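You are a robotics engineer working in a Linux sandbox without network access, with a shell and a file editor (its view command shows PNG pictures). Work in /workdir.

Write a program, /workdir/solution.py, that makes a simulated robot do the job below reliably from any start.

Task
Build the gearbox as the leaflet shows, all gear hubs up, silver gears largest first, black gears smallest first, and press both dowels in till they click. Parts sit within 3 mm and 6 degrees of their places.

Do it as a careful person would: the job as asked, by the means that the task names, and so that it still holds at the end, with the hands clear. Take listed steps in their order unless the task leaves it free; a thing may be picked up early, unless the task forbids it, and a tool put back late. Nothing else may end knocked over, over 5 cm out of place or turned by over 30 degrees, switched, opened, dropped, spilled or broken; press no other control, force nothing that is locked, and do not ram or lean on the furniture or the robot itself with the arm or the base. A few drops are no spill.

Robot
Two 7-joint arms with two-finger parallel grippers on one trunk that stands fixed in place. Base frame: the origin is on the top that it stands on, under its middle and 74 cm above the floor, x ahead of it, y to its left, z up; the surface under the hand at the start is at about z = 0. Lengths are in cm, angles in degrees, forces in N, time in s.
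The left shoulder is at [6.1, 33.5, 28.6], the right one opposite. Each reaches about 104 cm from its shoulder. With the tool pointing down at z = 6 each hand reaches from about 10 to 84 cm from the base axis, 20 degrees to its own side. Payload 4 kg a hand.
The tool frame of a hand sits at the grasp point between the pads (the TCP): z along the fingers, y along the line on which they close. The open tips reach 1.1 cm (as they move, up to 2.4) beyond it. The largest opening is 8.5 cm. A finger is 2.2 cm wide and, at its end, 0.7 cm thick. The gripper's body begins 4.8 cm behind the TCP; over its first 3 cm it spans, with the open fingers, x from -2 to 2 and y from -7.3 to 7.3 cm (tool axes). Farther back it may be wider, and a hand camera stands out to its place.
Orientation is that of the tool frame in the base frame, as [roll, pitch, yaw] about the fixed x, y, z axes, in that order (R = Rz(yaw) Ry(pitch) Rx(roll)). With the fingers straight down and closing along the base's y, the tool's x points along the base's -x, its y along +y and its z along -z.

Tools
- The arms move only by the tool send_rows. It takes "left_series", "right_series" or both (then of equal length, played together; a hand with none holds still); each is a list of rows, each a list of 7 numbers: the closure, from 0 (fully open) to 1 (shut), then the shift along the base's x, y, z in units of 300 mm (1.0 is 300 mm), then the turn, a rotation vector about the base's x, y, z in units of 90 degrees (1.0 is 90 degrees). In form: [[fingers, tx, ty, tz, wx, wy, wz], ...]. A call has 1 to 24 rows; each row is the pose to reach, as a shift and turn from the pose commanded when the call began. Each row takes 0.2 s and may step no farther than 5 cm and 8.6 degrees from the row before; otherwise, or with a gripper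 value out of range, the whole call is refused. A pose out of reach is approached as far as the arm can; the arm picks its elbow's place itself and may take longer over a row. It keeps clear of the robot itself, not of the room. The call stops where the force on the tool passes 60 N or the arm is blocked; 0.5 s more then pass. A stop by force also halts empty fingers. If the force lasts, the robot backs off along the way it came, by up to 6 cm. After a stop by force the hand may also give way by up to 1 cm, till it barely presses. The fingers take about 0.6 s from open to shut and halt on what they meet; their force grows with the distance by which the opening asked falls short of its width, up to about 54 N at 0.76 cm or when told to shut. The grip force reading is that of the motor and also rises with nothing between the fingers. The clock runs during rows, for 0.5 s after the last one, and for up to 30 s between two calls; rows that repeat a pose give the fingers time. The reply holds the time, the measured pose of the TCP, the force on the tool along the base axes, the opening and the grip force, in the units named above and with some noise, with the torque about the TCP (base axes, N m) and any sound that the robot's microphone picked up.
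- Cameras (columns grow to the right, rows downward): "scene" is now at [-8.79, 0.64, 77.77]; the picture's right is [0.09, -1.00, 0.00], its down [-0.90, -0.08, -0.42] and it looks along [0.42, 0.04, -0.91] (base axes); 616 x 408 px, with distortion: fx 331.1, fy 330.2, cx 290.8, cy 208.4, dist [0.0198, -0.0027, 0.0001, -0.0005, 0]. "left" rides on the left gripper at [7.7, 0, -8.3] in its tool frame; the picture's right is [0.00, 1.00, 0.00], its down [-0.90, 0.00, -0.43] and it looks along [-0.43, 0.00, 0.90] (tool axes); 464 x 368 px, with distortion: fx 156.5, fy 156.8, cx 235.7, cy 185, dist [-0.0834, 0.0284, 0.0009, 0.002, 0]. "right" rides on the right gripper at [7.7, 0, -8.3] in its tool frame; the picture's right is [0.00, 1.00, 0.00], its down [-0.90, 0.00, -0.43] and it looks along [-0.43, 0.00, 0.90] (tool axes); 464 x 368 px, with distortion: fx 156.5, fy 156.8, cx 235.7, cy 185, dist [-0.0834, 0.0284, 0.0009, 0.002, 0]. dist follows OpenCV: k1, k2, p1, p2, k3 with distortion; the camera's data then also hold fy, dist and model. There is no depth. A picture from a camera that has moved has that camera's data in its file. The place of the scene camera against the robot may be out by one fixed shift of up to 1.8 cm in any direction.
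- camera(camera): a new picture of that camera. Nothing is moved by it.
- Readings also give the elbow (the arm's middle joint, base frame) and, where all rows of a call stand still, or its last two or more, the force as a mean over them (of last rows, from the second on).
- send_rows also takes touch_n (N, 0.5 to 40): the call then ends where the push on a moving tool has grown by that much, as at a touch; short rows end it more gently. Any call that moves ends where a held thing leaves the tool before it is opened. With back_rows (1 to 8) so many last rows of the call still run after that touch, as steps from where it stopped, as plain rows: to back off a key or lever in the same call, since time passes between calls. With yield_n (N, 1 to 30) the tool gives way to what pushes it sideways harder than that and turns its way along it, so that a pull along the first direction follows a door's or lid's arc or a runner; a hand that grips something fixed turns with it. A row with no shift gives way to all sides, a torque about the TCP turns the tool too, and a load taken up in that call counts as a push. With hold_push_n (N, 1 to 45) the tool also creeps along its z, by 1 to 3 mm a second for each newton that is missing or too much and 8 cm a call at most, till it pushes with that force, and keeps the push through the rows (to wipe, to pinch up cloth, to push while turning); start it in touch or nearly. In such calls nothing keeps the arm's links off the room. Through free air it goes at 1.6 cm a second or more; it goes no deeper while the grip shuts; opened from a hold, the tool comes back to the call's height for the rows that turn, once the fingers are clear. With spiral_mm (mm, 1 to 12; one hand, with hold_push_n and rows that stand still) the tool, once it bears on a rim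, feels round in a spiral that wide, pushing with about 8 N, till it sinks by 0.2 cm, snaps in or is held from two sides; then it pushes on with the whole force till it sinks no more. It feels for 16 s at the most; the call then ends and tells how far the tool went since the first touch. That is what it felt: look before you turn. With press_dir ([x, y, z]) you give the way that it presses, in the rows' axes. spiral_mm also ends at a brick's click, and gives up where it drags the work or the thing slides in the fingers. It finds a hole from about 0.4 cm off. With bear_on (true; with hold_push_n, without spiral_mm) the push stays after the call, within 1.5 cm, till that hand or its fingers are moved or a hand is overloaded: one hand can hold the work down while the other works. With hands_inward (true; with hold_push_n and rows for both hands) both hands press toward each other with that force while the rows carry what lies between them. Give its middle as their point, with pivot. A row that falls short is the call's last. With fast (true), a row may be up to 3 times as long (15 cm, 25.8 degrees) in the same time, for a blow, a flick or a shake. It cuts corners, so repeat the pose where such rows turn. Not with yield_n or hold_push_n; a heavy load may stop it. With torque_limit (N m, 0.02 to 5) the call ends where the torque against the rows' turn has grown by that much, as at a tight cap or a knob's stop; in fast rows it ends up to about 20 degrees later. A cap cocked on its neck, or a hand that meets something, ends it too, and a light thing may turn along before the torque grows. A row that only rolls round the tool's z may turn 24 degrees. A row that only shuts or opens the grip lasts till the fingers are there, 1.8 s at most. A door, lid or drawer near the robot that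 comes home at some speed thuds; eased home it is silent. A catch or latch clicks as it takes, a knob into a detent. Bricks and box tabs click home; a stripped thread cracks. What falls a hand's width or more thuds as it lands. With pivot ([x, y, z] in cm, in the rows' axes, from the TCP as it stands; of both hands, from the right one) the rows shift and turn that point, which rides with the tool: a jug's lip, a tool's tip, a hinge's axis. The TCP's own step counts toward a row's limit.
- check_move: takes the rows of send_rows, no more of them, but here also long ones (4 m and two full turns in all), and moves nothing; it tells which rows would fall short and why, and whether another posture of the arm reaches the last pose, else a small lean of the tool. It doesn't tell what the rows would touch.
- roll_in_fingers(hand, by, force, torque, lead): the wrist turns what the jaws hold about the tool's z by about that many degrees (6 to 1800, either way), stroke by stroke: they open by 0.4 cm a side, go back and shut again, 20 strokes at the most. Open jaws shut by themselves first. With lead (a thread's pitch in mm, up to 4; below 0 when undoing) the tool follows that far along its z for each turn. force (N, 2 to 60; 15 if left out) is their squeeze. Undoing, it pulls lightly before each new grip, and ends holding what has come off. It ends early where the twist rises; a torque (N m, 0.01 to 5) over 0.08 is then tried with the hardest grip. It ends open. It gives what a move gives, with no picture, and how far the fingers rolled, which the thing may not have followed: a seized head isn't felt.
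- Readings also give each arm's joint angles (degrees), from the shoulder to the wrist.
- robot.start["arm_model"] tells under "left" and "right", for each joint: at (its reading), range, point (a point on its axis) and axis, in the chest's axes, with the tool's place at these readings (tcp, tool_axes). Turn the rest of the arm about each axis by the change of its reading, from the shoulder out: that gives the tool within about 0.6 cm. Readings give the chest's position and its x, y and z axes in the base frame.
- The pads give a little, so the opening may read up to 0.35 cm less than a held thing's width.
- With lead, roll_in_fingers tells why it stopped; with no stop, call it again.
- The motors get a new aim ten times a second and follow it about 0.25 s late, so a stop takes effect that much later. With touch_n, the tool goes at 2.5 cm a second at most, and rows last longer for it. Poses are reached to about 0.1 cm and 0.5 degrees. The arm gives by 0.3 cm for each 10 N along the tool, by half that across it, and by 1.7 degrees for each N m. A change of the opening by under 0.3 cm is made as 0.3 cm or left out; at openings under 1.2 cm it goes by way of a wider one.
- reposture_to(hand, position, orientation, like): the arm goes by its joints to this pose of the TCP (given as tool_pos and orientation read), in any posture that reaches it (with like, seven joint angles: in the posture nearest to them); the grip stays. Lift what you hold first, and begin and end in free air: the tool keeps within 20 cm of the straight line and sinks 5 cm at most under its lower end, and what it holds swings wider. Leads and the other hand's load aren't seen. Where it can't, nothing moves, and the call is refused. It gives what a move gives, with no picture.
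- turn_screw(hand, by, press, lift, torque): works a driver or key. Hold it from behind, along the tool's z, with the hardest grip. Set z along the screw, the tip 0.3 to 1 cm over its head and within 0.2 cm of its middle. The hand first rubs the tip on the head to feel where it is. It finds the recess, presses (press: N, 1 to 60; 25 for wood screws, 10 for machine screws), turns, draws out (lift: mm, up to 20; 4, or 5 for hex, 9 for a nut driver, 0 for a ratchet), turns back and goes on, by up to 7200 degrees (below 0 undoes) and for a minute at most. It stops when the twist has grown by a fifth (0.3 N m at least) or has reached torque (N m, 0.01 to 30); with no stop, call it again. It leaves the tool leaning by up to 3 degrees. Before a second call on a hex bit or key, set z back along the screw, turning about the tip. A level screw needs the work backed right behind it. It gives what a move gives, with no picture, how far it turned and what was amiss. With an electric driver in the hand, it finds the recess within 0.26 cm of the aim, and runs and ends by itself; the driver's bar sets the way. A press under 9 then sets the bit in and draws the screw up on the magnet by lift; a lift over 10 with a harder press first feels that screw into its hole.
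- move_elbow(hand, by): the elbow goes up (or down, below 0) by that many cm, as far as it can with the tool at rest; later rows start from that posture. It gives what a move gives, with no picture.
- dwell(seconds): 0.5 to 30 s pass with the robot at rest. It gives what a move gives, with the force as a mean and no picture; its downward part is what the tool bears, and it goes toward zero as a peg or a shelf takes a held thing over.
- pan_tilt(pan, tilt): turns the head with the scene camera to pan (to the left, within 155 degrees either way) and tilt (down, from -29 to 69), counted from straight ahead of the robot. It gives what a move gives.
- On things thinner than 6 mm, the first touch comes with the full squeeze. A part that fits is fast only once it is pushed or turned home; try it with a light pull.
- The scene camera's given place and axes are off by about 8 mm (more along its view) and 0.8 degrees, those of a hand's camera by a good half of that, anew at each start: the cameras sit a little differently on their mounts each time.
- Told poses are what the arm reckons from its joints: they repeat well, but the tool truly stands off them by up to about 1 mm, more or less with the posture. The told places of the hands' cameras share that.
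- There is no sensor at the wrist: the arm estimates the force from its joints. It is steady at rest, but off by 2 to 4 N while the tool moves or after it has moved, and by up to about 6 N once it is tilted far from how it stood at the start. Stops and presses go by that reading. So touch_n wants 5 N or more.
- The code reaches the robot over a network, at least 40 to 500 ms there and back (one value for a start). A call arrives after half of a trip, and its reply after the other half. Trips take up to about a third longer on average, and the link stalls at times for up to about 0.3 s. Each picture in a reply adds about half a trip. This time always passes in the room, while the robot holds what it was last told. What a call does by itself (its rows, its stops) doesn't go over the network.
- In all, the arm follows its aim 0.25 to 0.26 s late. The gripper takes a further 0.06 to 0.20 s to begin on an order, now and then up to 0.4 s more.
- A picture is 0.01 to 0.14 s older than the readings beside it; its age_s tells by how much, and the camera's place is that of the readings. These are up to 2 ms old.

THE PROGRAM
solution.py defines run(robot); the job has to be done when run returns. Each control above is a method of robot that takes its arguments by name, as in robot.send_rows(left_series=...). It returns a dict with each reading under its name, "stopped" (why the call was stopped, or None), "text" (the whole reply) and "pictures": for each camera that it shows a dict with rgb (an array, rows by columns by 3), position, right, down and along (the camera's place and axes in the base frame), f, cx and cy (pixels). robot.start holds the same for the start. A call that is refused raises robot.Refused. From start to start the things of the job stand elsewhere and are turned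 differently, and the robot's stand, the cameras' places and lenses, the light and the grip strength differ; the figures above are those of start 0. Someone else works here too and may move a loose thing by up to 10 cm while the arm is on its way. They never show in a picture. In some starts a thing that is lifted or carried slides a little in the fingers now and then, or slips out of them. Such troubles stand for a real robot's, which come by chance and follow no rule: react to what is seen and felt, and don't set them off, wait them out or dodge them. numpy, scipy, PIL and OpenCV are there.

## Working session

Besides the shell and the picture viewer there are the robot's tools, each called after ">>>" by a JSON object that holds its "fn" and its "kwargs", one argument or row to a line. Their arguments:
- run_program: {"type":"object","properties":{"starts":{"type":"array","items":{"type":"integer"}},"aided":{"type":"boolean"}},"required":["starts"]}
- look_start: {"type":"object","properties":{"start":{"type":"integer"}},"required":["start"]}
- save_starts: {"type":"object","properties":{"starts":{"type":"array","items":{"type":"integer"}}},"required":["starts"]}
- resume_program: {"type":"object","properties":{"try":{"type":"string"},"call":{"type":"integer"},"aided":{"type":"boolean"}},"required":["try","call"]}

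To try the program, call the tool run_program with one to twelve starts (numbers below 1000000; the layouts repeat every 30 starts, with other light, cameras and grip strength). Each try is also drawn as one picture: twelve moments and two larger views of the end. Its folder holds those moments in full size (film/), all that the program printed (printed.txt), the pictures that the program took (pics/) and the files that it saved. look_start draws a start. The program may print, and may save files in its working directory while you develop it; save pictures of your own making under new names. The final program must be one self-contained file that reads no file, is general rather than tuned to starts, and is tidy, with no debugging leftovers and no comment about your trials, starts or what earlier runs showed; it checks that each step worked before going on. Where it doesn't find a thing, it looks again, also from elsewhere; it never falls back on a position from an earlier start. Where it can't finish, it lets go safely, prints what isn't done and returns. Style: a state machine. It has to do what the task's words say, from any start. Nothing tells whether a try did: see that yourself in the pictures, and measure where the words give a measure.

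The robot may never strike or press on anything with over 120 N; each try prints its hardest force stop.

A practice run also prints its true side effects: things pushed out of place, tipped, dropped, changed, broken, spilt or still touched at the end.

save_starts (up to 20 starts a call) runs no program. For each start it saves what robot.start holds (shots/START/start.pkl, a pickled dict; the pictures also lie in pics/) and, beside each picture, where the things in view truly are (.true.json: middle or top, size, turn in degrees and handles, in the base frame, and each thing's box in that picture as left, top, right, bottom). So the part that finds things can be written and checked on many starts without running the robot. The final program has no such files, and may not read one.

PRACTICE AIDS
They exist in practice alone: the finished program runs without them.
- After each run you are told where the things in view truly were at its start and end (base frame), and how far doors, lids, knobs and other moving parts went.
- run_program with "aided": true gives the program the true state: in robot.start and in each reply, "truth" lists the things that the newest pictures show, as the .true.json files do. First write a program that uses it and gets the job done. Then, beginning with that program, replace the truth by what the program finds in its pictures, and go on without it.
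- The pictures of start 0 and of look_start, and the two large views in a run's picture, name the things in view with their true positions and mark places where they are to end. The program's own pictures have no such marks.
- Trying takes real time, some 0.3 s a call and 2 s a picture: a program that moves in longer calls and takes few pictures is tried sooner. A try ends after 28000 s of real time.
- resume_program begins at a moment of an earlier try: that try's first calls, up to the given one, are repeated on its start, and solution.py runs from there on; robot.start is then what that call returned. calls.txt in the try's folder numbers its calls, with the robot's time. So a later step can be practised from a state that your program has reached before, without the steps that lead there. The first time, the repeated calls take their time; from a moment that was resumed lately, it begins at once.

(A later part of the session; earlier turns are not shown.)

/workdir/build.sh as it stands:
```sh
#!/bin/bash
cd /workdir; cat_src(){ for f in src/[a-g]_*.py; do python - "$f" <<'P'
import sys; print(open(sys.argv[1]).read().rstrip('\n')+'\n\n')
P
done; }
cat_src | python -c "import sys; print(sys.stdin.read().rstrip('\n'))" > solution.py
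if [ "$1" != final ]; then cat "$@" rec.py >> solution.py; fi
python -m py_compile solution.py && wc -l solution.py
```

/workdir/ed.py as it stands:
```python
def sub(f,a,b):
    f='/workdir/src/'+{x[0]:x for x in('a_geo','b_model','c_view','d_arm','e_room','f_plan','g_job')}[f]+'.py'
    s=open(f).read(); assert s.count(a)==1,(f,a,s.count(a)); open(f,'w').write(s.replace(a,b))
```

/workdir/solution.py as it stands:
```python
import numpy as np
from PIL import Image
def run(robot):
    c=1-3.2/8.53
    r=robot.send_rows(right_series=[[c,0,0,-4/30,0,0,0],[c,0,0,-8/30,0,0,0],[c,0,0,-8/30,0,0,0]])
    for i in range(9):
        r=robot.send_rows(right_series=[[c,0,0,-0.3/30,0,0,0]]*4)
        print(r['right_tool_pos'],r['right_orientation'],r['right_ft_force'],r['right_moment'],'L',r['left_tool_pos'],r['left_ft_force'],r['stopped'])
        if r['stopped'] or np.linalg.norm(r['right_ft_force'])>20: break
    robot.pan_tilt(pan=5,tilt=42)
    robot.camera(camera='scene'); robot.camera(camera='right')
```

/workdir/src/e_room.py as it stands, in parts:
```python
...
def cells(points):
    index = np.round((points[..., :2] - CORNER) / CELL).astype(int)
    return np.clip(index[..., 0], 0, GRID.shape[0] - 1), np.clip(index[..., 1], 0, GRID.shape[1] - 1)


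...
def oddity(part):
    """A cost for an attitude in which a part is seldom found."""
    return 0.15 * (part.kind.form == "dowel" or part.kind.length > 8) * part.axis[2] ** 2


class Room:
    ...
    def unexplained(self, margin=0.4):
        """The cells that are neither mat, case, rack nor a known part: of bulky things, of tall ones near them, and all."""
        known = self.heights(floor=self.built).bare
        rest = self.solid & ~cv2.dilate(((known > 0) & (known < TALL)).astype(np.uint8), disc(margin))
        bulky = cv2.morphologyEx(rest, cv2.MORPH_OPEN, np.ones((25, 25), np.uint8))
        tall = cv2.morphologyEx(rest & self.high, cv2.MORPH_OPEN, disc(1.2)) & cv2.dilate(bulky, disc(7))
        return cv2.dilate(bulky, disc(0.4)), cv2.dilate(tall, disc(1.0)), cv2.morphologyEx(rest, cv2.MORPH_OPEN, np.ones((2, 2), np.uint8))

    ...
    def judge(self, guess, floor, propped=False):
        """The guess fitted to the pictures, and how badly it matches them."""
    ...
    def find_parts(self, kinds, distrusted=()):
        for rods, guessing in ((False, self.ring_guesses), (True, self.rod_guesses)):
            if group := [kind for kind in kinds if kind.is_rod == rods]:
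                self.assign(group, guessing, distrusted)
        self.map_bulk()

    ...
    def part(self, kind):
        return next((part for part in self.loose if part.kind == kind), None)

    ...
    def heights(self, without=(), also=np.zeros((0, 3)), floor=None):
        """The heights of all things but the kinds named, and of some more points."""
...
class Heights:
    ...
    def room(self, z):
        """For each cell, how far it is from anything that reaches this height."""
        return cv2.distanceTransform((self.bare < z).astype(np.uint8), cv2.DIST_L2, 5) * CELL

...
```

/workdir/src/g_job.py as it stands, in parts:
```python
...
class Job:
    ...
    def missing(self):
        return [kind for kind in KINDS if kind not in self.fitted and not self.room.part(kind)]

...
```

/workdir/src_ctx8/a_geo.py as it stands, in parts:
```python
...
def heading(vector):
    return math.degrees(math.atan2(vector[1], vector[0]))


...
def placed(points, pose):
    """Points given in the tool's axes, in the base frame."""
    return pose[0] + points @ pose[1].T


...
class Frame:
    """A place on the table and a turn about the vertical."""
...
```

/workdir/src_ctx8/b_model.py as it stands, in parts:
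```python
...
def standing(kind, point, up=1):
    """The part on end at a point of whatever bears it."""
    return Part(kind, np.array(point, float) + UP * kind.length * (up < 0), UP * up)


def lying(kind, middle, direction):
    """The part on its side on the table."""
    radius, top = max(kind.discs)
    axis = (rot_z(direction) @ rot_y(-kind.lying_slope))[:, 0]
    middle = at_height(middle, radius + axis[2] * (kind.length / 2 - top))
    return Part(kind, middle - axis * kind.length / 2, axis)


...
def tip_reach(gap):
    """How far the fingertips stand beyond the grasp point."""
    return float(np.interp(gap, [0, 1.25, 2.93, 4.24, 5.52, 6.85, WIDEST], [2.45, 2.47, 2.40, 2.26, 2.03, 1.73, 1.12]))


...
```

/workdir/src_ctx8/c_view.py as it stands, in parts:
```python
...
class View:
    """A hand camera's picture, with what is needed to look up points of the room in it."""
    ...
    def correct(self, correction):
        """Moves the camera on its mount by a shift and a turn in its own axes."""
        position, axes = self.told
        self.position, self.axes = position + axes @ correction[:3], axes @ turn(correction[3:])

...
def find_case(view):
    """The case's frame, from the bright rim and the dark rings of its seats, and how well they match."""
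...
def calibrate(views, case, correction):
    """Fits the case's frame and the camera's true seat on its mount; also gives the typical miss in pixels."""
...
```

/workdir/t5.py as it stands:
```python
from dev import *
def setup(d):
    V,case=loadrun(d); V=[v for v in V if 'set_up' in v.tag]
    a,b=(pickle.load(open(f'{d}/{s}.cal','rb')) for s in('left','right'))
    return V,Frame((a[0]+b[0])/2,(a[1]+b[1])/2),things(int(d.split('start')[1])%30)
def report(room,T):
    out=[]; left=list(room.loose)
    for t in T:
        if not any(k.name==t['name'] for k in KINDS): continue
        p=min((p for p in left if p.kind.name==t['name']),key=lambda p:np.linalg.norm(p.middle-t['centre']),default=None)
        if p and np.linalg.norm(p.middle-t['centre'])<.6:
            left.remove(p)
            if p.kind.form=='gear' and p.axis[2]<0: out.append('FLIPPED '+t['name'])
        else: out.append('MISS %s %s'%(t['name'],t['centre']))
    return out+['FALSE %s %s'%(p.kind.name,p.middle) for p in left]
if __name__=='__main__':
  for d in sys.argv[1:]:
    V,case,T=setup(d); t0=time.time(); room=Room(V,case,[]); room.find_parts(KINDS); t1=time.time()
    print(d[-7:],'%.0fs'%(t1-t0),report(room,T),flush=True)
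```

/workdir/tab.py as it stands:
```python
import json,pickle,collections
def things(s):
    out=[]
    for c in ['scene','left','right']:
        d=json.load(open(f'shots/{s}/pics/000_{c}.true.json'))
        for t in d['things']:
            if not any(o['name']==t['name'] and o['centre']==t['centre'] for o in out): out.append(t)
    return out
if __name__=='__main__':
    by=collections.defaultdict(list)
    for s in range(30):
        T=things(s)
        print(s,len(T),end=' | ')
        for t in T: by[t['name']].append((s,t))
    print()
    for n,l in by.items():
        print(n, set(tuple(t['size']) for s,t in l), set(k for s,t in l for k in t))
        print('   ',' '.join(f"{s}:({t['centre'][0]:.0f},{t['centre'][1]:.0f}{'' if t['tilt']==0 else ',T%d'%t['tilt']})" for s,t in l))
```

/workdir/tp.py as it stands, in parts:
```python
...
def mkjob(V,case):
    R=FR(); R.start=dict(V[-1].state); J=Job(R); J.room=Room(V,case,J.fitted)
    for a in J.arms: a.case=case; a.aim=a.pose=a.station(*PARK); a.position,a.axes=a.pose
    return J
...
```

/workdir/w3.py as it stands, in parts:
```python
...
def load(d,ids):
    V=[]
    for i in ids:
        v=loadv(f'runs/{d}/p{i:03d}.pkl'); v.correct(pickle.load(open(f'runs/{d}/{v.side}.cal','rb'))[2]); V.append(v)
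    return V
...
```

```bash
cd /workdir && cat > pp.py <<'E'
import sys,glob,cv2,numpy as np
d=sys.argv[1]; n=int(sys.argv[2]); z=float(sys.argv[3]); ims=[]
for i in sys.argv[4:]:
    f=glob.glob(f'runs/{d}/pics/{int(i):03d}_*.png')[0]; im=cv2.imread(f); im=(255*(im/255.)**.75).astype(np.uint8); im=cv2.resize(im,None,fx=z,fy=z,interpolation=cv2.INTER_CUBIC)
    cv2.putText(im,i,(5,20),0,.6,(0,255,255),2); ims.append(im)
ims+=[ims[0]*0]*(-len(ims)%n); cv2.imwrite('v/a.png',np.vstack([np.hstack(ims[i:i+n]) for i in range(0,len(ims),n)]))
E
ls runs/044_start218/pics | grep png | sort -n | tr '\n' ' ' | sed 's/_left.png/l/g; s/_right.png/r/g' | cut -c150-1200; python pp.py 044_start218 3 1 162 175 177 179 199 231 234 243 245
```

```text
081r 084r 086r 089r 091r 097r 100r 102r 107r 117r 135l 138l 148r 154r 162r 172r 175r 177r 179r 181r 183r 185r 188r 190r 196l 199l 201l 203l 205l 207l 209l 212l 214l 220l 222l 224l 231r 234r 237r 243r 245r 247r 254r 256r 258r 260r 262r 264r 266r 269r 271r 278l 280l 282l 284l 286l 289l 291l 293l 295l 302l 304l 306l 310l 312l 314l 322r 324r 326r 334l 336l 338l 344l 346l 348l 351l 353l 355l 361l 363l 365l 367l 369l 371l 373l 375l 377l 384r 386r 388r 390r 392r 394r 396r 398r 400r 407l 409l 411l 416l 418l 420l 426r 428r 430r 439l 441l 443l 448l 450l 452l 457l 459l 461l 466r 471r 484l 495l 501l 503l 505l 507l 509l 512l 514l 516l 518l 524r 526r 528r 530r 532r 534r 536r 538r 540r 547l 549l 551l 555l 565l 573l 584l 586l 588l 590l 592l 594l 596l 598l 600l 606r 608r 610r 612r 614r 616r 618r 620r 622r 629l 640l 651l 656l 665l 675l 686r 696r 708l 718l 726l 737l 744l 755l 766r 777r 785r 790r 813r 818r 843r 850r 868l 870l 872l 874l 876l 878l 880l 882l 884l 890r 892r 894r 896r 898r 900r 902r 904r 906r 910r 913r 915r 918r 925r 944l 949l 971r 978r 997l 1
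```

View /workdir/v/a.png

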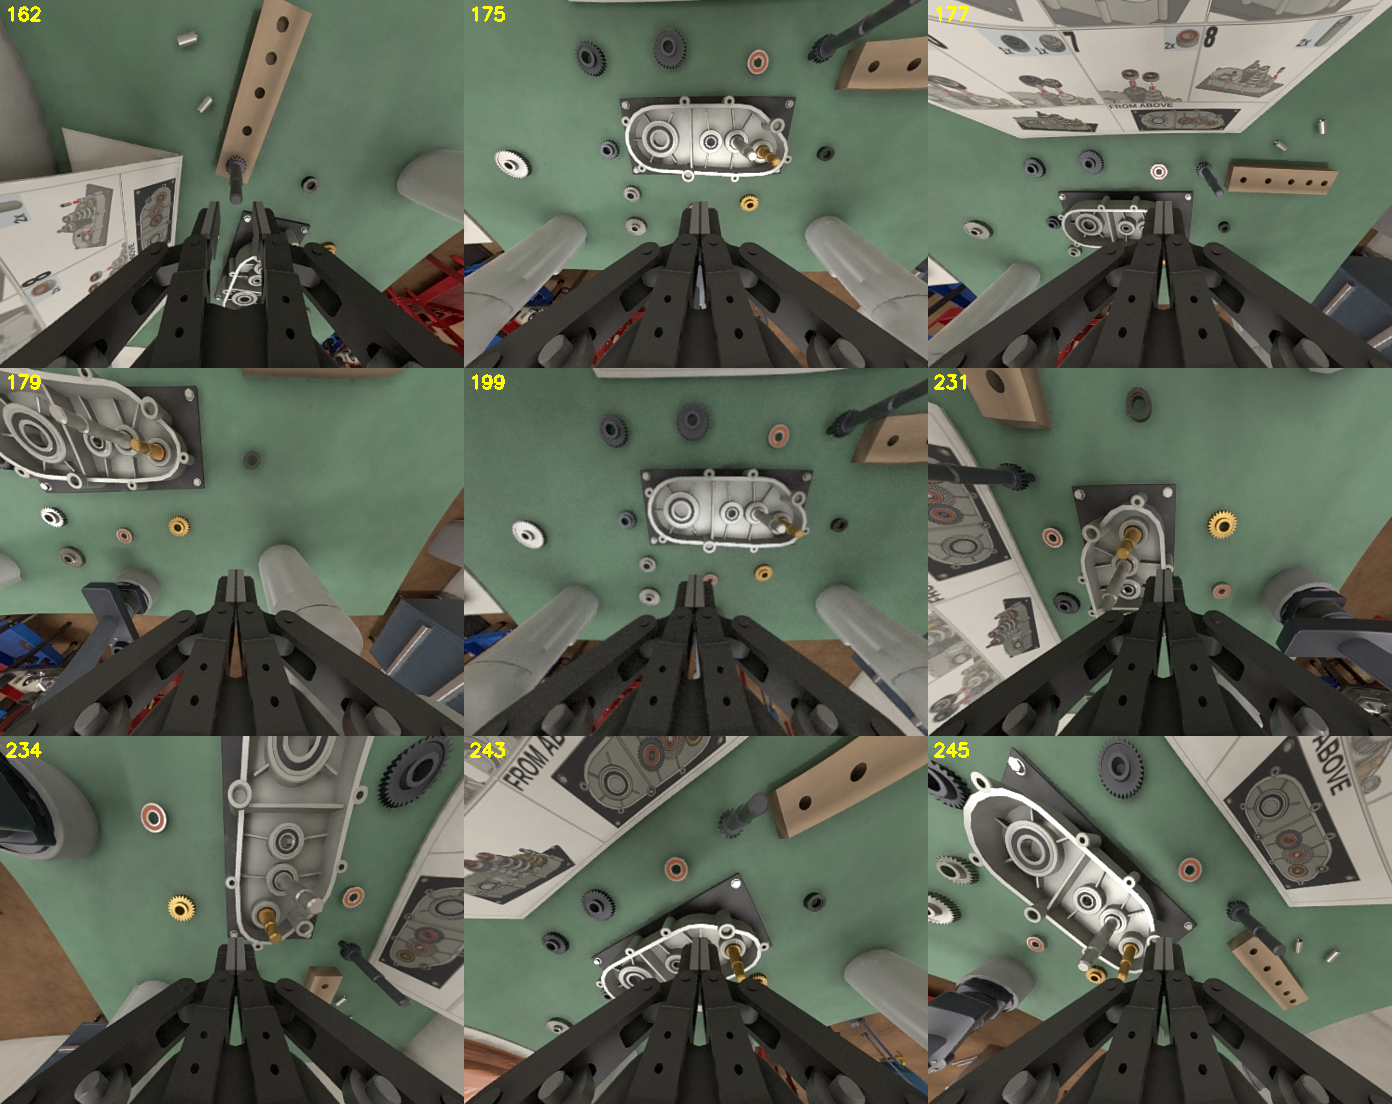

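```bash
cd /workdir && cat > fin.py <<'E'
from tp import *
import json
from PIL import Image
_a=math.radians(25.55); M=np.array([[0,1,0],[-math.cos(_a),0,-math.sin(_a)],[-math.sin(_a),0,math.cos(_a)]]).T
def loadf(f,gap=0.):
    j=json.load(open(f[:-4]+'.json')); j['rgb']=np.array(Image.open(f).convert('RGB')); A=np.array([j['right'],j['down'],j['along']]).T@M.T
    u,_,w=np.linalg.svd(A); A=u@w; v=View(j,(np.array(j['position'])-A@MOUNT,A),gap,np.zeros(6)); v.side=f.split('_')[-1][:-4]; v.n=int(os.path.basename(f).split('_')[0]); v.tag=''
    v.state={h+'_'+k:x for h in('left','right') for k,x in dict(tool_pos=[30,0,30],orientation=[180,0,0],ft_force=[0,0,0],finger_gap=0,**{'joint angles':[0]*7}).items()}
    return v
def loadfinal(d):
    V=sorted([loadf(f) for f in glob.glob(f'runs/{d}/pics/*.png') if 'scene' not in f and '/000_' not in f],key=lambda v:v.n)
    for side in('left','right'):
        W=[v for v in V if v.side==side][:15]; fn=f'runs/{d}/{side}.cal'
        if not os.path.exists(fn):
            s,case=find_case(W[0]); case,c,_=calibrate([W[0],W[1],W[5]],case,np.zeros(6))
            for _ in range(2): case,c,miss=calibrate(W,case,c)
            pickle.dump((case.origin,case.yaw,c),open(fn,'wb')); print(side,case,miss)
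        o,y,c=pickle.load(open(fn,'rb'))
        for v in V:
            if v.side==side: v.correct(c)
    return V,Frame(o,y)
def rng(V,a,b): return [v for v in V if a<=v.n<=b]
def mapim(J):
    h=J.room.heights().bare; im=cv2.applyColorMap(np.clip(h*9,0,255).astype(np.uint8),cv2.COLORMAP_JET); im[(h==0)&(J.room.solid>0)]=(200,200,200)
    return im[::-1,::-1]
E
cat > y2.py <<'E'
from fin import *
V,case=loadfinal('044_start218')
for a,b in((172,214),(254,295),(361,400)):
    J=mkjob(rng(V,a,b),case); J.fitted+=KINDS[:2]; R=J.room
    R.find_parts([k for k in KINDS[2:]]); print(a,[(k.name) for k in J.missing()],R.part(KINDS[2]))
    fl=R.heights(floor=R.built)
    best=min((R.judge(standing(KINDS[2],(x,y,0)),fl) for x in(39,40,41) for y in(-19,-20,-21)),key=lambda o:o[1]); print(best[0].middle,best[1])
    bulky,tall,rest=R.unexplained(); c=cells(best[0].middle); print(bulky[c],tall[c],rest[c])
    if a==172:
        im=mapim(J).copy(); im[(tall>0)[::-1,::-1]]=(0,255,255); im[(bulky>0)[::-1,::-1]]//=2; cv2.imwrite('v/a.png',cv2.resize(im[100:330,350:700],None,fx=3,fy=3))
E
python y2.py
```

```text
left Frame(origin=array([28.47, -7.73,  0.  ]), yaw=np.float64(-0.03170387273586329)) 0.11767880977237866
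right Frame(origin=array([28.43, -7.76,  0.  ]), yaw=np.float64(-0.0231025935712302)) 0.11084452893386043
172 ['black mainshaft'] None
[ 41.18 -19.22   5.95] -0.3218322532697463
0 0 1
254 ['black mainshaft'] None
[ 41.21 -19.27   5.95] -0.2889669017464507
0 0 1
361 ['black mainshaft'] None
[ 41.19 -19.16   5.95] -0.328587677081426
0 0 1
```

View /workdir/v/a.png

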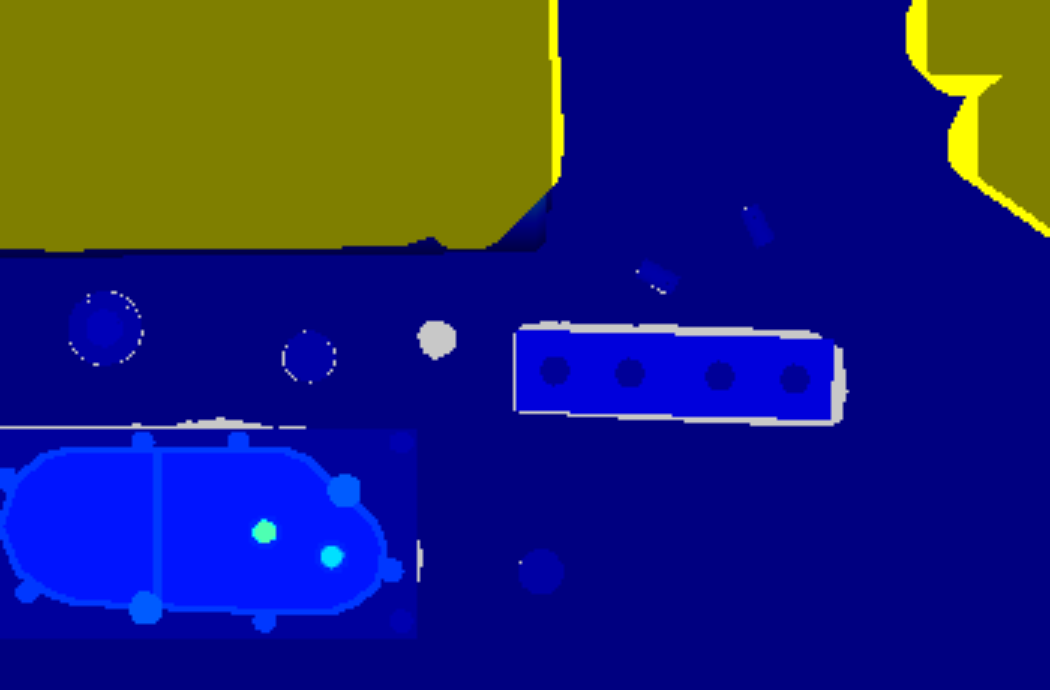

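```bash
cd /workdir && python - <<'E'
from ed import sub
sub('e','''            yield ([(lying(kind, middle, heading(along) + by), 0.02 * abs(kind.length - length))
                    for kind in kinds if abs(kind.length - length) < 2.2 for by in turns[kind.form]]
                   + [(standing(kind, middle), 0.06 * (kind.form == "dowel") + 0.2 * (kind.length > 8)) for kind in kinds if length < 3.2])
''','''            upright = [standing(kind, middle) for kind in kinds if length < 3.2]
            yield ([(lying(kind, middle, heading(along) + by), 0.02 * abs(kind.length - length))
                    for kind in kinds if abs(kind.length - length) < 2.2 for by in turns[kind.form]]
                   + [(part, min(oddity(part), 0.06)) for part in upright])
''')
sub('e','''    return 0.15 * (part.kind.form == "dowel" or part.kind.length > 8) * part.axis[2] ** 2''','''    return (0.15 if part.kind.form == "dowel" else 0.06 * (part.kind.length > 8)) * part.axis[2] ** 2''')
sub('g','''        """Goes to look closely at lying shafts, at a part that has given trouble, and wherever a missing one may be."""
        for part in [part for part in self.room.loose if part.kind == self.kind or part.is_lying_shaft]:
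''','''        """Goes to look closely at stray shafts, at a part that has given trouble, and wherever a missing one may be."""
        for part in [part for part in self.room.loose
                     if part.kind == self.kind or part.is_lying_shaft or part.kind.length > 8 and part.is_flat]:
''')
E
cat t5.py; python y2.py; ls runs | tr '\n' ' '
```

```text
from dev import *
def setup(d):
    V,case=loadrun(d); V=[v for v in V if 'set_up' in v.tag]
    a,b=(pickle.load(open(f'{d}/{s}.cal','rb')) for s in('left','right'))
    return V,Frame((a[0]+b[0])/2,(a[1]+b[1])/2),things(int(d.split('start')[1])%30)
def report(room,T):
    out=[]; left=list(room.loose)
    for t in T:
        if not any(k.name==t['name'] for k in KINDS): continue
        p=min((p for p in left if p.kind.name==t['name']),key=lambda p:np.linalg.norm(p.middle-t['centre']),default=None)
        if p and np.linalg.norm(p.middle-t['centre'])<.6:
            left.remove(p)
            if p.kind.form=='gear' and p.axis[2]<0: out.append('FLIPPED '+t['name'])
        else: out.append('MISS %s %s'%(t['name'],t['centre']))
    return out+['FALSE %s %s'%(p.kind.name,p.middle) for p in left]
if __name__=='__main__':
  for d in sys.argv[1:]:
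    V,case,T=setup(d); t0=time.time(); room=Room(V,case,[]); room.find_parts(KINDS); t1=time.time()
    print(d[-7:],'%.0fs'%(t1-t0),report(room,T),flush=True)
172 [] Part(kind=Kind(name='black mainshaft', form='shaft', colour='black', discs=((0.58, 1.9), (1.3, 3.75), (0.7, 8.57), (0.58, 11.9)), bore=0, place='main', seated=2.33), foot=array([ 41.21, -19.21,   0.  ]), axis=array([0., 0., 1.]))
[ 41.73 -19.99   5.95] 0.31621223914932184
0 0 0
254 [] Part(kind=Kind(name='black mainshaft', form='shaft', colour='black', discs=((0.58, 1.9), (1.3, 3.75), (0.7, 8.57), (0.58, 11.9)), bore=0, place='main', seated=2.33), foot=array([ 41.22, -19.27,   0.  ]), axis=array([0., 0., 1.]))
[ 40.77 -18.12   5.95] 0.15881169272961984
0 0 0
361 [] Part(kind=Kind(name='black mainshaft', form='shaft', colour='black', discs=((0.58, 1.9), (1.3, 3.75), (0.7, 8.57), (0.58, 11.9)), bore=0, place='main', seated=2.33), foot=array([ 41.19, -19.16,   0.  ]), axis=array([0., 0., 1.]))
[ 40.8  -19.95   5.95] 0.28095466253954643
0 0 0
002_start1 004_start0 005_start0 006_start0 007_start0 008_start0 009_start0 010_start0 011_start1 011_start11 011_start12 011_start16 011_start17 011_start18 011_start2 011_start3 011_start5 011_start6 011_start7 011_start9 012_start0 013_start0 014_start0 015_start0 016_start0 017_start0 018_start0 019_start0 020_start36 020_start37 020_start38 020_start40 020_start48 020_start52 021_start60 021_start61 021_start62 021_start63 021_start64 021_start65 021_start66 021_start67 021_start68 021_start69 021_start70 021_start71 022_start60 022_start61 023_start60 023_start61 024_start61 025_start75 025_start78 025_start83 025_start85 025_start86 025_start88 025_start89 026_start61 026_start63 027_start113 027_start115 027_start118 027_start119 027_start96 028_start115 028_start96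 028_start98 029_start124 029_start143 029_start148 030_start126 030_start130 030_start143 030_start148 031_start130 032_start126 032_start143 032_start148 032_start149 033_start149 034_start143 034_start148 035_start160 035_start163 035_start164 035_start165 035_start170 035_start178 036_start164 037_start164 038_start160 038_start164 038_start165 038_start170 039_start170 039_start187 039_start192 040_start187 041_start187 042_start187 043_start187 044_start217 044_start218 045_start192 046_start192 
```

```bash
cd /workdir && (python t5.py runs/020_* runs/021_* runs/025_* runs/027_start11[389] runs/029_* runs/030_start12* runs/038_* > t5.out 2>&1 &); sed -n '548,585p' runs/044_start218/calls.txt | tr '\n' ';'; python pp.py 044_start218 3 1 555 565 573 586 588 629
```

```text
548 1471.6 s send_rows;549 1472.8 s send_rows;550 1478.2 s send_rows;551 1479.2 s send_rows;552 1479.3 s camera;553 1483.0 s send_rows;554 1483.0 s camera;555 1485.9 s send_rows;556 1486.0 s camera;557 1489.4 s send_rows;558 1489.5 s camera;559 1492.0 s send_rows;560 1492.0 s camera;561 1495.3 s send_rows;562 1495.4 s camera;563 1498.9 s send_rows;564 1499.0 s camera;565 1502.1 s send_rows;566 1502.2 s camera;567 1505.1 s send_rows;568 1505.2 s camera;569 1507.9 s send_rows;570 1518.9 s send_rows;571 1526.6 s send_rows;572 1527.5 s move_elbow;573 1532.5 s send_rows;574 1532.6 s camera;575 1534.3 s send_rows;576 1535.3 s send_rows;577 1536.9 s send_rows;578 1538.1 s send_rows;579 1539.7 s send_rows;580 1540.6 s send_rows;581 1542.7 s send_rows;582 1544.2 s send_rows;583 1550.0 s send_rows;584 1553.2 s send_rows;585 1553.3 s camera;
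```

View /workdir/v/a.png

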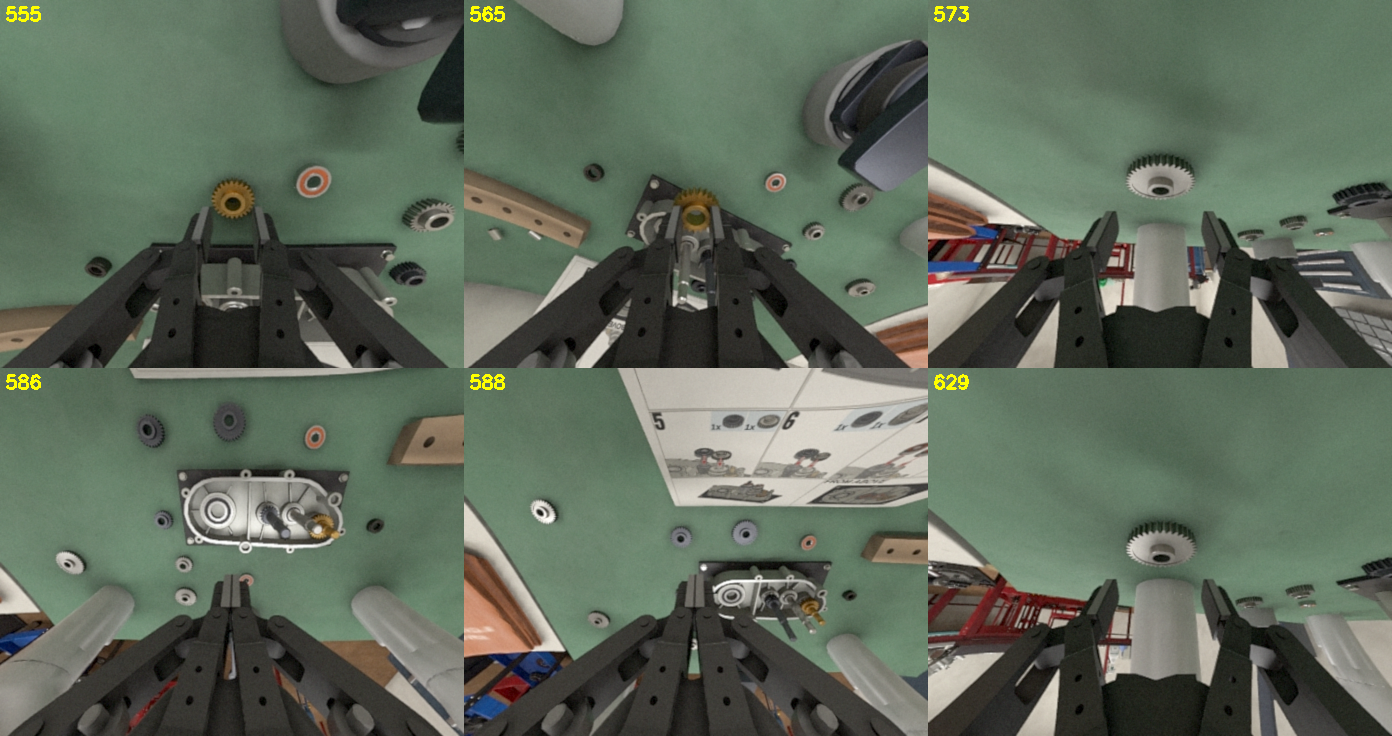

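```bash
cd /workdir && cat > y3.py <<'E'
from dev import *
import re
for f in sorted(glob.glob(sys.argv[1]+'/moves.txt')):
    for l in open(f):
        if 'hub_is_up' in l and 'touch_n' in l:
            m=re.findall(r'\[([^\]]*)\]',l); p=np.array(eval(m[1])); o=eval(m[2]); ax=Rotation.from_euler('xyz',o,degrees=True).as_matrix()
            low=np.array([-1.1*np.sign(round(ax[2,0],1)),0,tip_reach(2.7)]); print('%s:%d:%.2f'%(m[0][:9],o[1],placed(low,(p,ax))[2]),end='  ')
E
python y3.py 'runs/03[89]*'
```

```text
kick pini:0:0.94  largest s:0:0.95  small bla:0:1.01  large sil:0:0.40  large sil:0:1.00  medium bl:12:0.96  medium si:12:0.92  large bla:12:0.97  small sil:0:1.00  kick pini:12:0.95  largest s:24:0.94  largest s:0:0.98  largest s:0:0.99  small bla:0:0.96  large sil:34:0.95  medium bl:0:0.96  medium si:1:0.99  medium si:0:0.98  medium si:0:0.97  large bla:12:0.95  small sil:0:0.98  kick pini:34:0.95  largest s:0:0.97  small bla:12:0.95  large sil:0:0.96  medium bl:12:1.03  medium si:12:1.03  large bla:0:1.02  small sil:0:0.94  kick pini:0:0.94  largest s:12:1.00  small bla:12:1.00  small bla:0:1.00  large sil:0:1.02  large sil:0:0.96  large sil:-12:0.96  medium bl:34:0.98  medium si:1:1.01  large bla:1:1.00  large bla:0:1.01  small sil:0:1.01  kick pini:0:0.99  kick pini:0:1.01  largest s:24:0.98  largest s:24:1.00  kick pini:0:0.97  largest s:24:1.00  small bla:0:0.94  small bla:12:1.00  small bla:0:0.93  large sil:0:1.04  medium bl:0:1.01  medium bl:0:0.92  medium si:12:0.95  large bla:0:1.02  small sil:0:1.04  small sil:0:1.01  
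```

```bash
cd /workdir && ./build.sh final && python -m pyflakes solution.py 2>&1 | head; awk 'length>120{print FILENAME":"FNR": "$0}' src/*.py | cut -c5-200; cat t5.out
```

```text
1950 solution.py
python3.13: No module named pyflakes
b_model.py:147:             points += [circle(radius, z, count) for z in np.linspace(bottom, top, math.ceil((top - bottom) / spacing) + 1)]
b_model.py:161:         """How the eye sees it, as short lines of five points each: its edges, and lines across a lying rod's plain back."""
b_model.py:241:     points += [circle(3.8, z, 24) for z in np.arange(-10, -20, -1.5)] + [circle(4.7, z, 16) for z in range(-20, -36, -3)]
c_view.py:93:             return np.round(((np.array(points) @ rot_z(yaw)[:2, :2].T)[..., ::-1] + reach) * scale * 16).astype(np.int32)
c_view.py:145:         return np.concatenate([(view.project(frame.to_base(places)) - pixels).ravel() for view, places, pixels in sights])
c_view.py:173:     spans = (np.linalg.norm(freedoms[:, :3], axis=1) + np.radians(np.linalg.norm(freedoms[:, 3:], axis=1)) * lever) / pixel
c_view.py:184:                 moved = (lines - part.middle).reshape(-1, 3) @ rotations.transpose(0, 2, 1) + part.middle + moves[:, None, :3]
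c_view.py:186:                 total += is_edge.sum() * pattern_match(view, part, moved.reshape(len(moves), *lines.shape), is_edge, width)
d_arm.py:84:                 steps = math.ceil(max(np.linalg.norm(row[:3] - last[:3]) / 4.5, np.linalg.norm(row[3:] - last[3:]) / 8.4))
d_arm.py:155:         """A pose as its bearing and distance from the shoulder, its height, and the hand's turn, lean and roll there."""
d_arm.py:171:         shares = np.linspace(0, 1, fineness * math.ceil(max(1, length / 3.5, math.hypot(d[0] + d[3], d[4], d[5]) / 7.5)) + 1)
d_arm.py:173:         return [(at_height(self.shoulder + rot_z(bearing)[:, 0] * distance, z), facing(twist + bearing - 180, lean, roll))
e_room.py:34:     """For each cell at this height, the least that any picture shows there: of unlikeness to the mat, or of the images."""
e_room.py:78:     face = np.concatenate([circle(radius, kind.discs[0][1] * ((eye - part.middle) @ part.axis > 0)) for radius in radii])
e_room.py:152:         layers = [(footprint(case, PLATE), PLATE_Z), (rim, SEAT_Z), (cv2.morphologyEx(rim, cv2.MORPH_GRADIENT, disc(0.25)), RIM_Z),
e_room.py:171:         """The cells that are neither mat, case, rack nor a known part: of bulky things, of tall ones near them, and all."""
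e_room.py:176:         return cv2.dilate(bulky, disc(0.4)), cv2.dilate(tall, disc(1.0)), cv2.morphologyEx(rest, cv2.MORPH_OPEN, np.ones((2, 2), np.uint8))
e_room.py:236:         return part, 0.22 * off_colour(part, views[:3]) + 0.4 * mat_showing(part, views) + 0.6 * floor.sunk(part) - score
e_room.py:245:                 cost += any(other.kind.name == part.kind.name and apart(other.middle, part.middle) < 1 for other in distrusted)
e_room.py:266:         places = [(cv2.dilate(odd, disc(max(kind.length / 3, kind.radius))), 0.0), (self.built == np.float32(PLATE_Z), 0.0),
e_room.py:269:             changed = cv2.dilate((changes(self.views, earlier) & (self.built > 3)).astype(np.uint8), disc(kind.radius - 0.4))
e_room.py:272:         doubts[(cv2.erode(self.solid, disc(0.2)) == 0) | (np.abs(GRID[..., :2] - (30, 0)) > (36, 64)).any(-1)] = math.inf
e_room.py:295:                         total[showing] += (pattern_match(view, shape, lines[:, 1::2] + middles[showing, None, None], is_edge, 0.5 + every / 2)
e_room.py:307:             for _, guess in sorted(self.scan(kind, aslant, floor, doubts, 15 if earlier else 3), key=lambda option: option[0]):
e_room.py:335:         return next((other for other in self.loose if other.middle[2] > part.middle[2] + 0.7 and other.skin()[:, 2].min() > 0.5
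f_plan.py:64:     """Where the fingertips can close on a part: the point, the width there, the yaws, leans and rolls that suit, and a cost."""
f_plan.py:103:                 sidelong = 0.0 if part.kind.is_rod and on_end else float(np.interp(abs(lean), (0, 20, 34, 46), (0, 0.5, 0.5, 0.8)) * np.sign(lean))
f_plan.py:104:                 grip = pinching(arm, way, point + (axes[:, 2] + UP) * 0.48 * (roll != 0) * (1, 1, 0), width, axes, play, sidelong)
f_plan.py:114:                     yield cost + effort + (abs(lean) + abs(roll)) / 15 + 4 * lift + heights.tightness(hand + UP * lift), grip, axes
f_plan.py:206:             cost += 0.15 * z + 3 * over_case(giver.case, part.middle, margin=4) + heights.tightness(placed(grip.hand, giving))
f_plan.py:231:             cost = caution + 0.15 * (max(z - ends[0], 0) + max(z - ends[1], 0)) + 0.03 * length + arm.effort(*way[1:], goal)
g_job.py:112:                 (high if z > 20 else close).append(self.look_from(arm, (case.to_base((0, 3, z)) - 4 * axes[:, 0], axes)))
g_job.py:172:             if part.kind.name == kind.name and all(np.linalg.norm(part.middle - other.middle) > 0.8 for other in self.room.loose):
g_job.py:231:             if route(grip.arm, grip.arm.station(*PARK), grip.hover(part, axes), hand_points(grip.opening), heights, False)[1]:
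g_job.py:237:         ways = [way for arm in self.arms if abs(part.axis[2]) < 0.5 and part.kind.is_rod for way in rollings(arm, part, heights)]
g_job.py:277:         arm.follow([(arm.aim[0] + share * stroke, pose[1]) for share in np.linspace(-0.3, 1, 14).clip(0)], hold_push_n=6)
g_job.py:346:                 and route(taker, taker.aim, backed(pose, 10), hand_points(taking.opening), self.obstacles(giving, offered), False)[1]
start36 0s ['MISS black mainshaft [44.1, -24.0, 6.7]', 'MISS silver layshaft [44.5, -29.0, 6.0]', 'MISS short kick spindle [18.8, -0.1, 3.8]', 'MISS largest silver gear [34.4, 34.9, 0.8]', 'MISS large silver gear [45.7, 9.4, 0.8]', 'MISS medium silver gear [29.2, 26.7, 0.8]', 'MISS small silver gear [43.9, 32.7, 0.8]', 'MISS small black gear [19.8, 14.8, 0.8]', 'MISS medium black gear [17.6, 27.3, 0.8]', 'MISS large black gear [15.3, 39.0, 0.8]', 'MISS kick pinion [18.6, 7.5, 0.8]', 'MISS kick ratchet [24.7, 5.4, 0.5]', 'MISS sealed bearing [44.8, -14.3, 0.5]', 'MISS sealed bearing [53.4, -22.6, 0.5]', 'MISS hollow dowel [28.9, -11.9, 1.7]', 'MISS hollow dowel [33.2, -38.9, 0.6]']
start37 0s ['MISS black mainshaft [38.3, -30.1, 6.7]', 'MISS silver layshaft [38.6, -35.1, 6.0]', 'MISS short kick spindle [28.5, -21.0, 4.6]', 'MISS largest silver gear [18.1, 31.5, 0.8]', 'MISS large silver gear [28.3, 13.3, 0.8]', 'MISS medium silver gear [15.3, -6.3, 0.8]', 'MISS small silver gear [44.6, 4.6, 0.8]', 'MISS small black gear [41.9, 11.4, 0.8]', 'MISS medium black gear [51.8, 14.2, 0.8]', 'MISS large black gear [43.0, 27.9, 0.8]', 'MISS kick pinion [44.5, -7.9, 0.8]', 'MISS kick ratchet [26.2, -28.2, 0.5]', 'MISS sealed bearing [18.5, -15.4, 0.5]', 'MISS sealed bearing [31.1, -55.7, 0.5]', 'MISS hollow dowel [42.0, -11.2, 0.6]', 'MISS hollow dowel [51.0, -36.6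, 0.6]']
start38 0s ['MISS black mainshaft [39.3, -27.1, 6.7]', 'MISS silver layshaft [39.0, -32.1, 6.0]', 'MISS short kick spindle [44.5, -6.9, 0.9]', 'MISS largest silver gear [24.0, 37.6, 0.8]', 'MISS large silver gear [7.9, 14.0, 0.8]', 'MISS medium silver gear [46.7, 42.4, 0.8]', 'MISS small silver gear [17.0, 13.1, 0.8]', 'MISS small black gear [26.8, 15.8, 0.8]', 'MISS medium black gear [41.1, 15.4, 0.8]', 'MISS large black gear [42.1, 2.8, 0.8]', 'MISS kick pinion [14.7, -12.5, 0.8]', 'MISS kick ratchet [25.8, -26.2, 0.5]', 'MISS sealed bearing [13.0, -0.6, 0.5]', 'MISS sealed bearing [40.2, -10.8, 0.5]', 'MISS hollow dowel [48.9, -40.6, 0.6]', 'MISS hollow dowel [45.4, -33.9, 0.6]']
start40 0s ['MISS black mainshaft [43.5, -8.7, 6.7]', 'MISS silver layshaft [43.2, -13.7, 6.0]', 'MISS short kick spindle [28.5, -23.8, 3.8]', 'MISS largest silver gear [14.1, 7.1, 0.8]', 'MISS large silver gear [51.7, 31.3, 0.8]', 'MISS medium silver gear [13.4, 21.6, 0.8]', 'MISS small silver gear [42.6, 12.1, 0.8]', 'MISS small black gear [14.5, -9.5, 0.8]', 'MISS medium black gear [37.0, 27.5, 0.8]', 'MISS large black gear [35.4, 38.9, 0.8]', 'MISS kick pinion [47.3, -34.8, 0.8]', 'MISS kick ratchet [1.1, -25.6, 0.5]', 'MISS sealed bearing [42.6, 6.3, 0.5]', 'MISS sealed bearing [13.3, -24.7, 0.5]', 'MISS hollow dowel [31.1, -37.6, 0.6]', 'MISS hollow dowel [42.2, -4.9, 0.6]']
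start48 0s ['MISS black mainshaft [40.8, -10.0, 6.7]', 'MISS silver layshaft [40.8, -15.0, 6.0]', 'MISS short kick spindle [16.7, -3.0, 0.9]', 'MISS largest silver gear [32.0, 23.3, 0.8]', 'MISS large silver gear [45.2, 43.1, 0.8]', 'MISS medium silver gear [41.8, 12.2, 0.8]', 'MISS small silver gear [18.2, 22.0, 0.8]', 'MISS small black gear [18.4, 30.4, 0.8]', 'MISS medium black gear [35.3, 44.6, 0.8]', 'MISS large black gear [44.0, 30.6, 0.8]', 'MISS kick pinion [19.6, -26.9, 0.8]', 'MISS kick ratchet [16.0, 1.7, 0.5]', 'MISS sealed bearing [16.4, 14.5, 0.5]', 'MISS sealed bearing [38.9, -49.3, 0.5]', 'MISS hollow dowel [13.6, -13.8, 0.6]', 'MISS hollow dowel [49.8, -25.2, 0.6]']
start52 0s ['MISS black mainshaft [40.8, -19.2, 6.7]', 'MISS silver layshaft [40.5, -24.2, 6.0]', 'MISS short kick spindle [33.4, -25.4, 3.8]', 'MISS largest silver gear [28.7, 30.7, 0.8]', 'MISS large silver gear [33.9, 22.7, 0.8]', 'MISS medium silver gear [17.5, 35.5, 0.8]', 'MISS small silver gear [40.5, 43.7, 0.8]', 'MISS small black gear [44.5, -6.9, 0.8]', 'MISS medium black gear [45.4, 17.8, 0.8]', 'MISS large black gear [41.8, 29.9, 0.8]', 'MISS kick pinion [45.5, 4.7, 0.8]', 'MISS kick ratchet [22.9, -29.7, 0.5]', 'MISS sealed bearing [51.9, -41.2, 0.5]', 'MISS sealed bearing [40.3, -46.8, 0.5]', 'MISS hollow dowel [47.6, -1.4, 0.6]', 'MISS hollow dowel [51.7, -13.2, 0.6]']
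```

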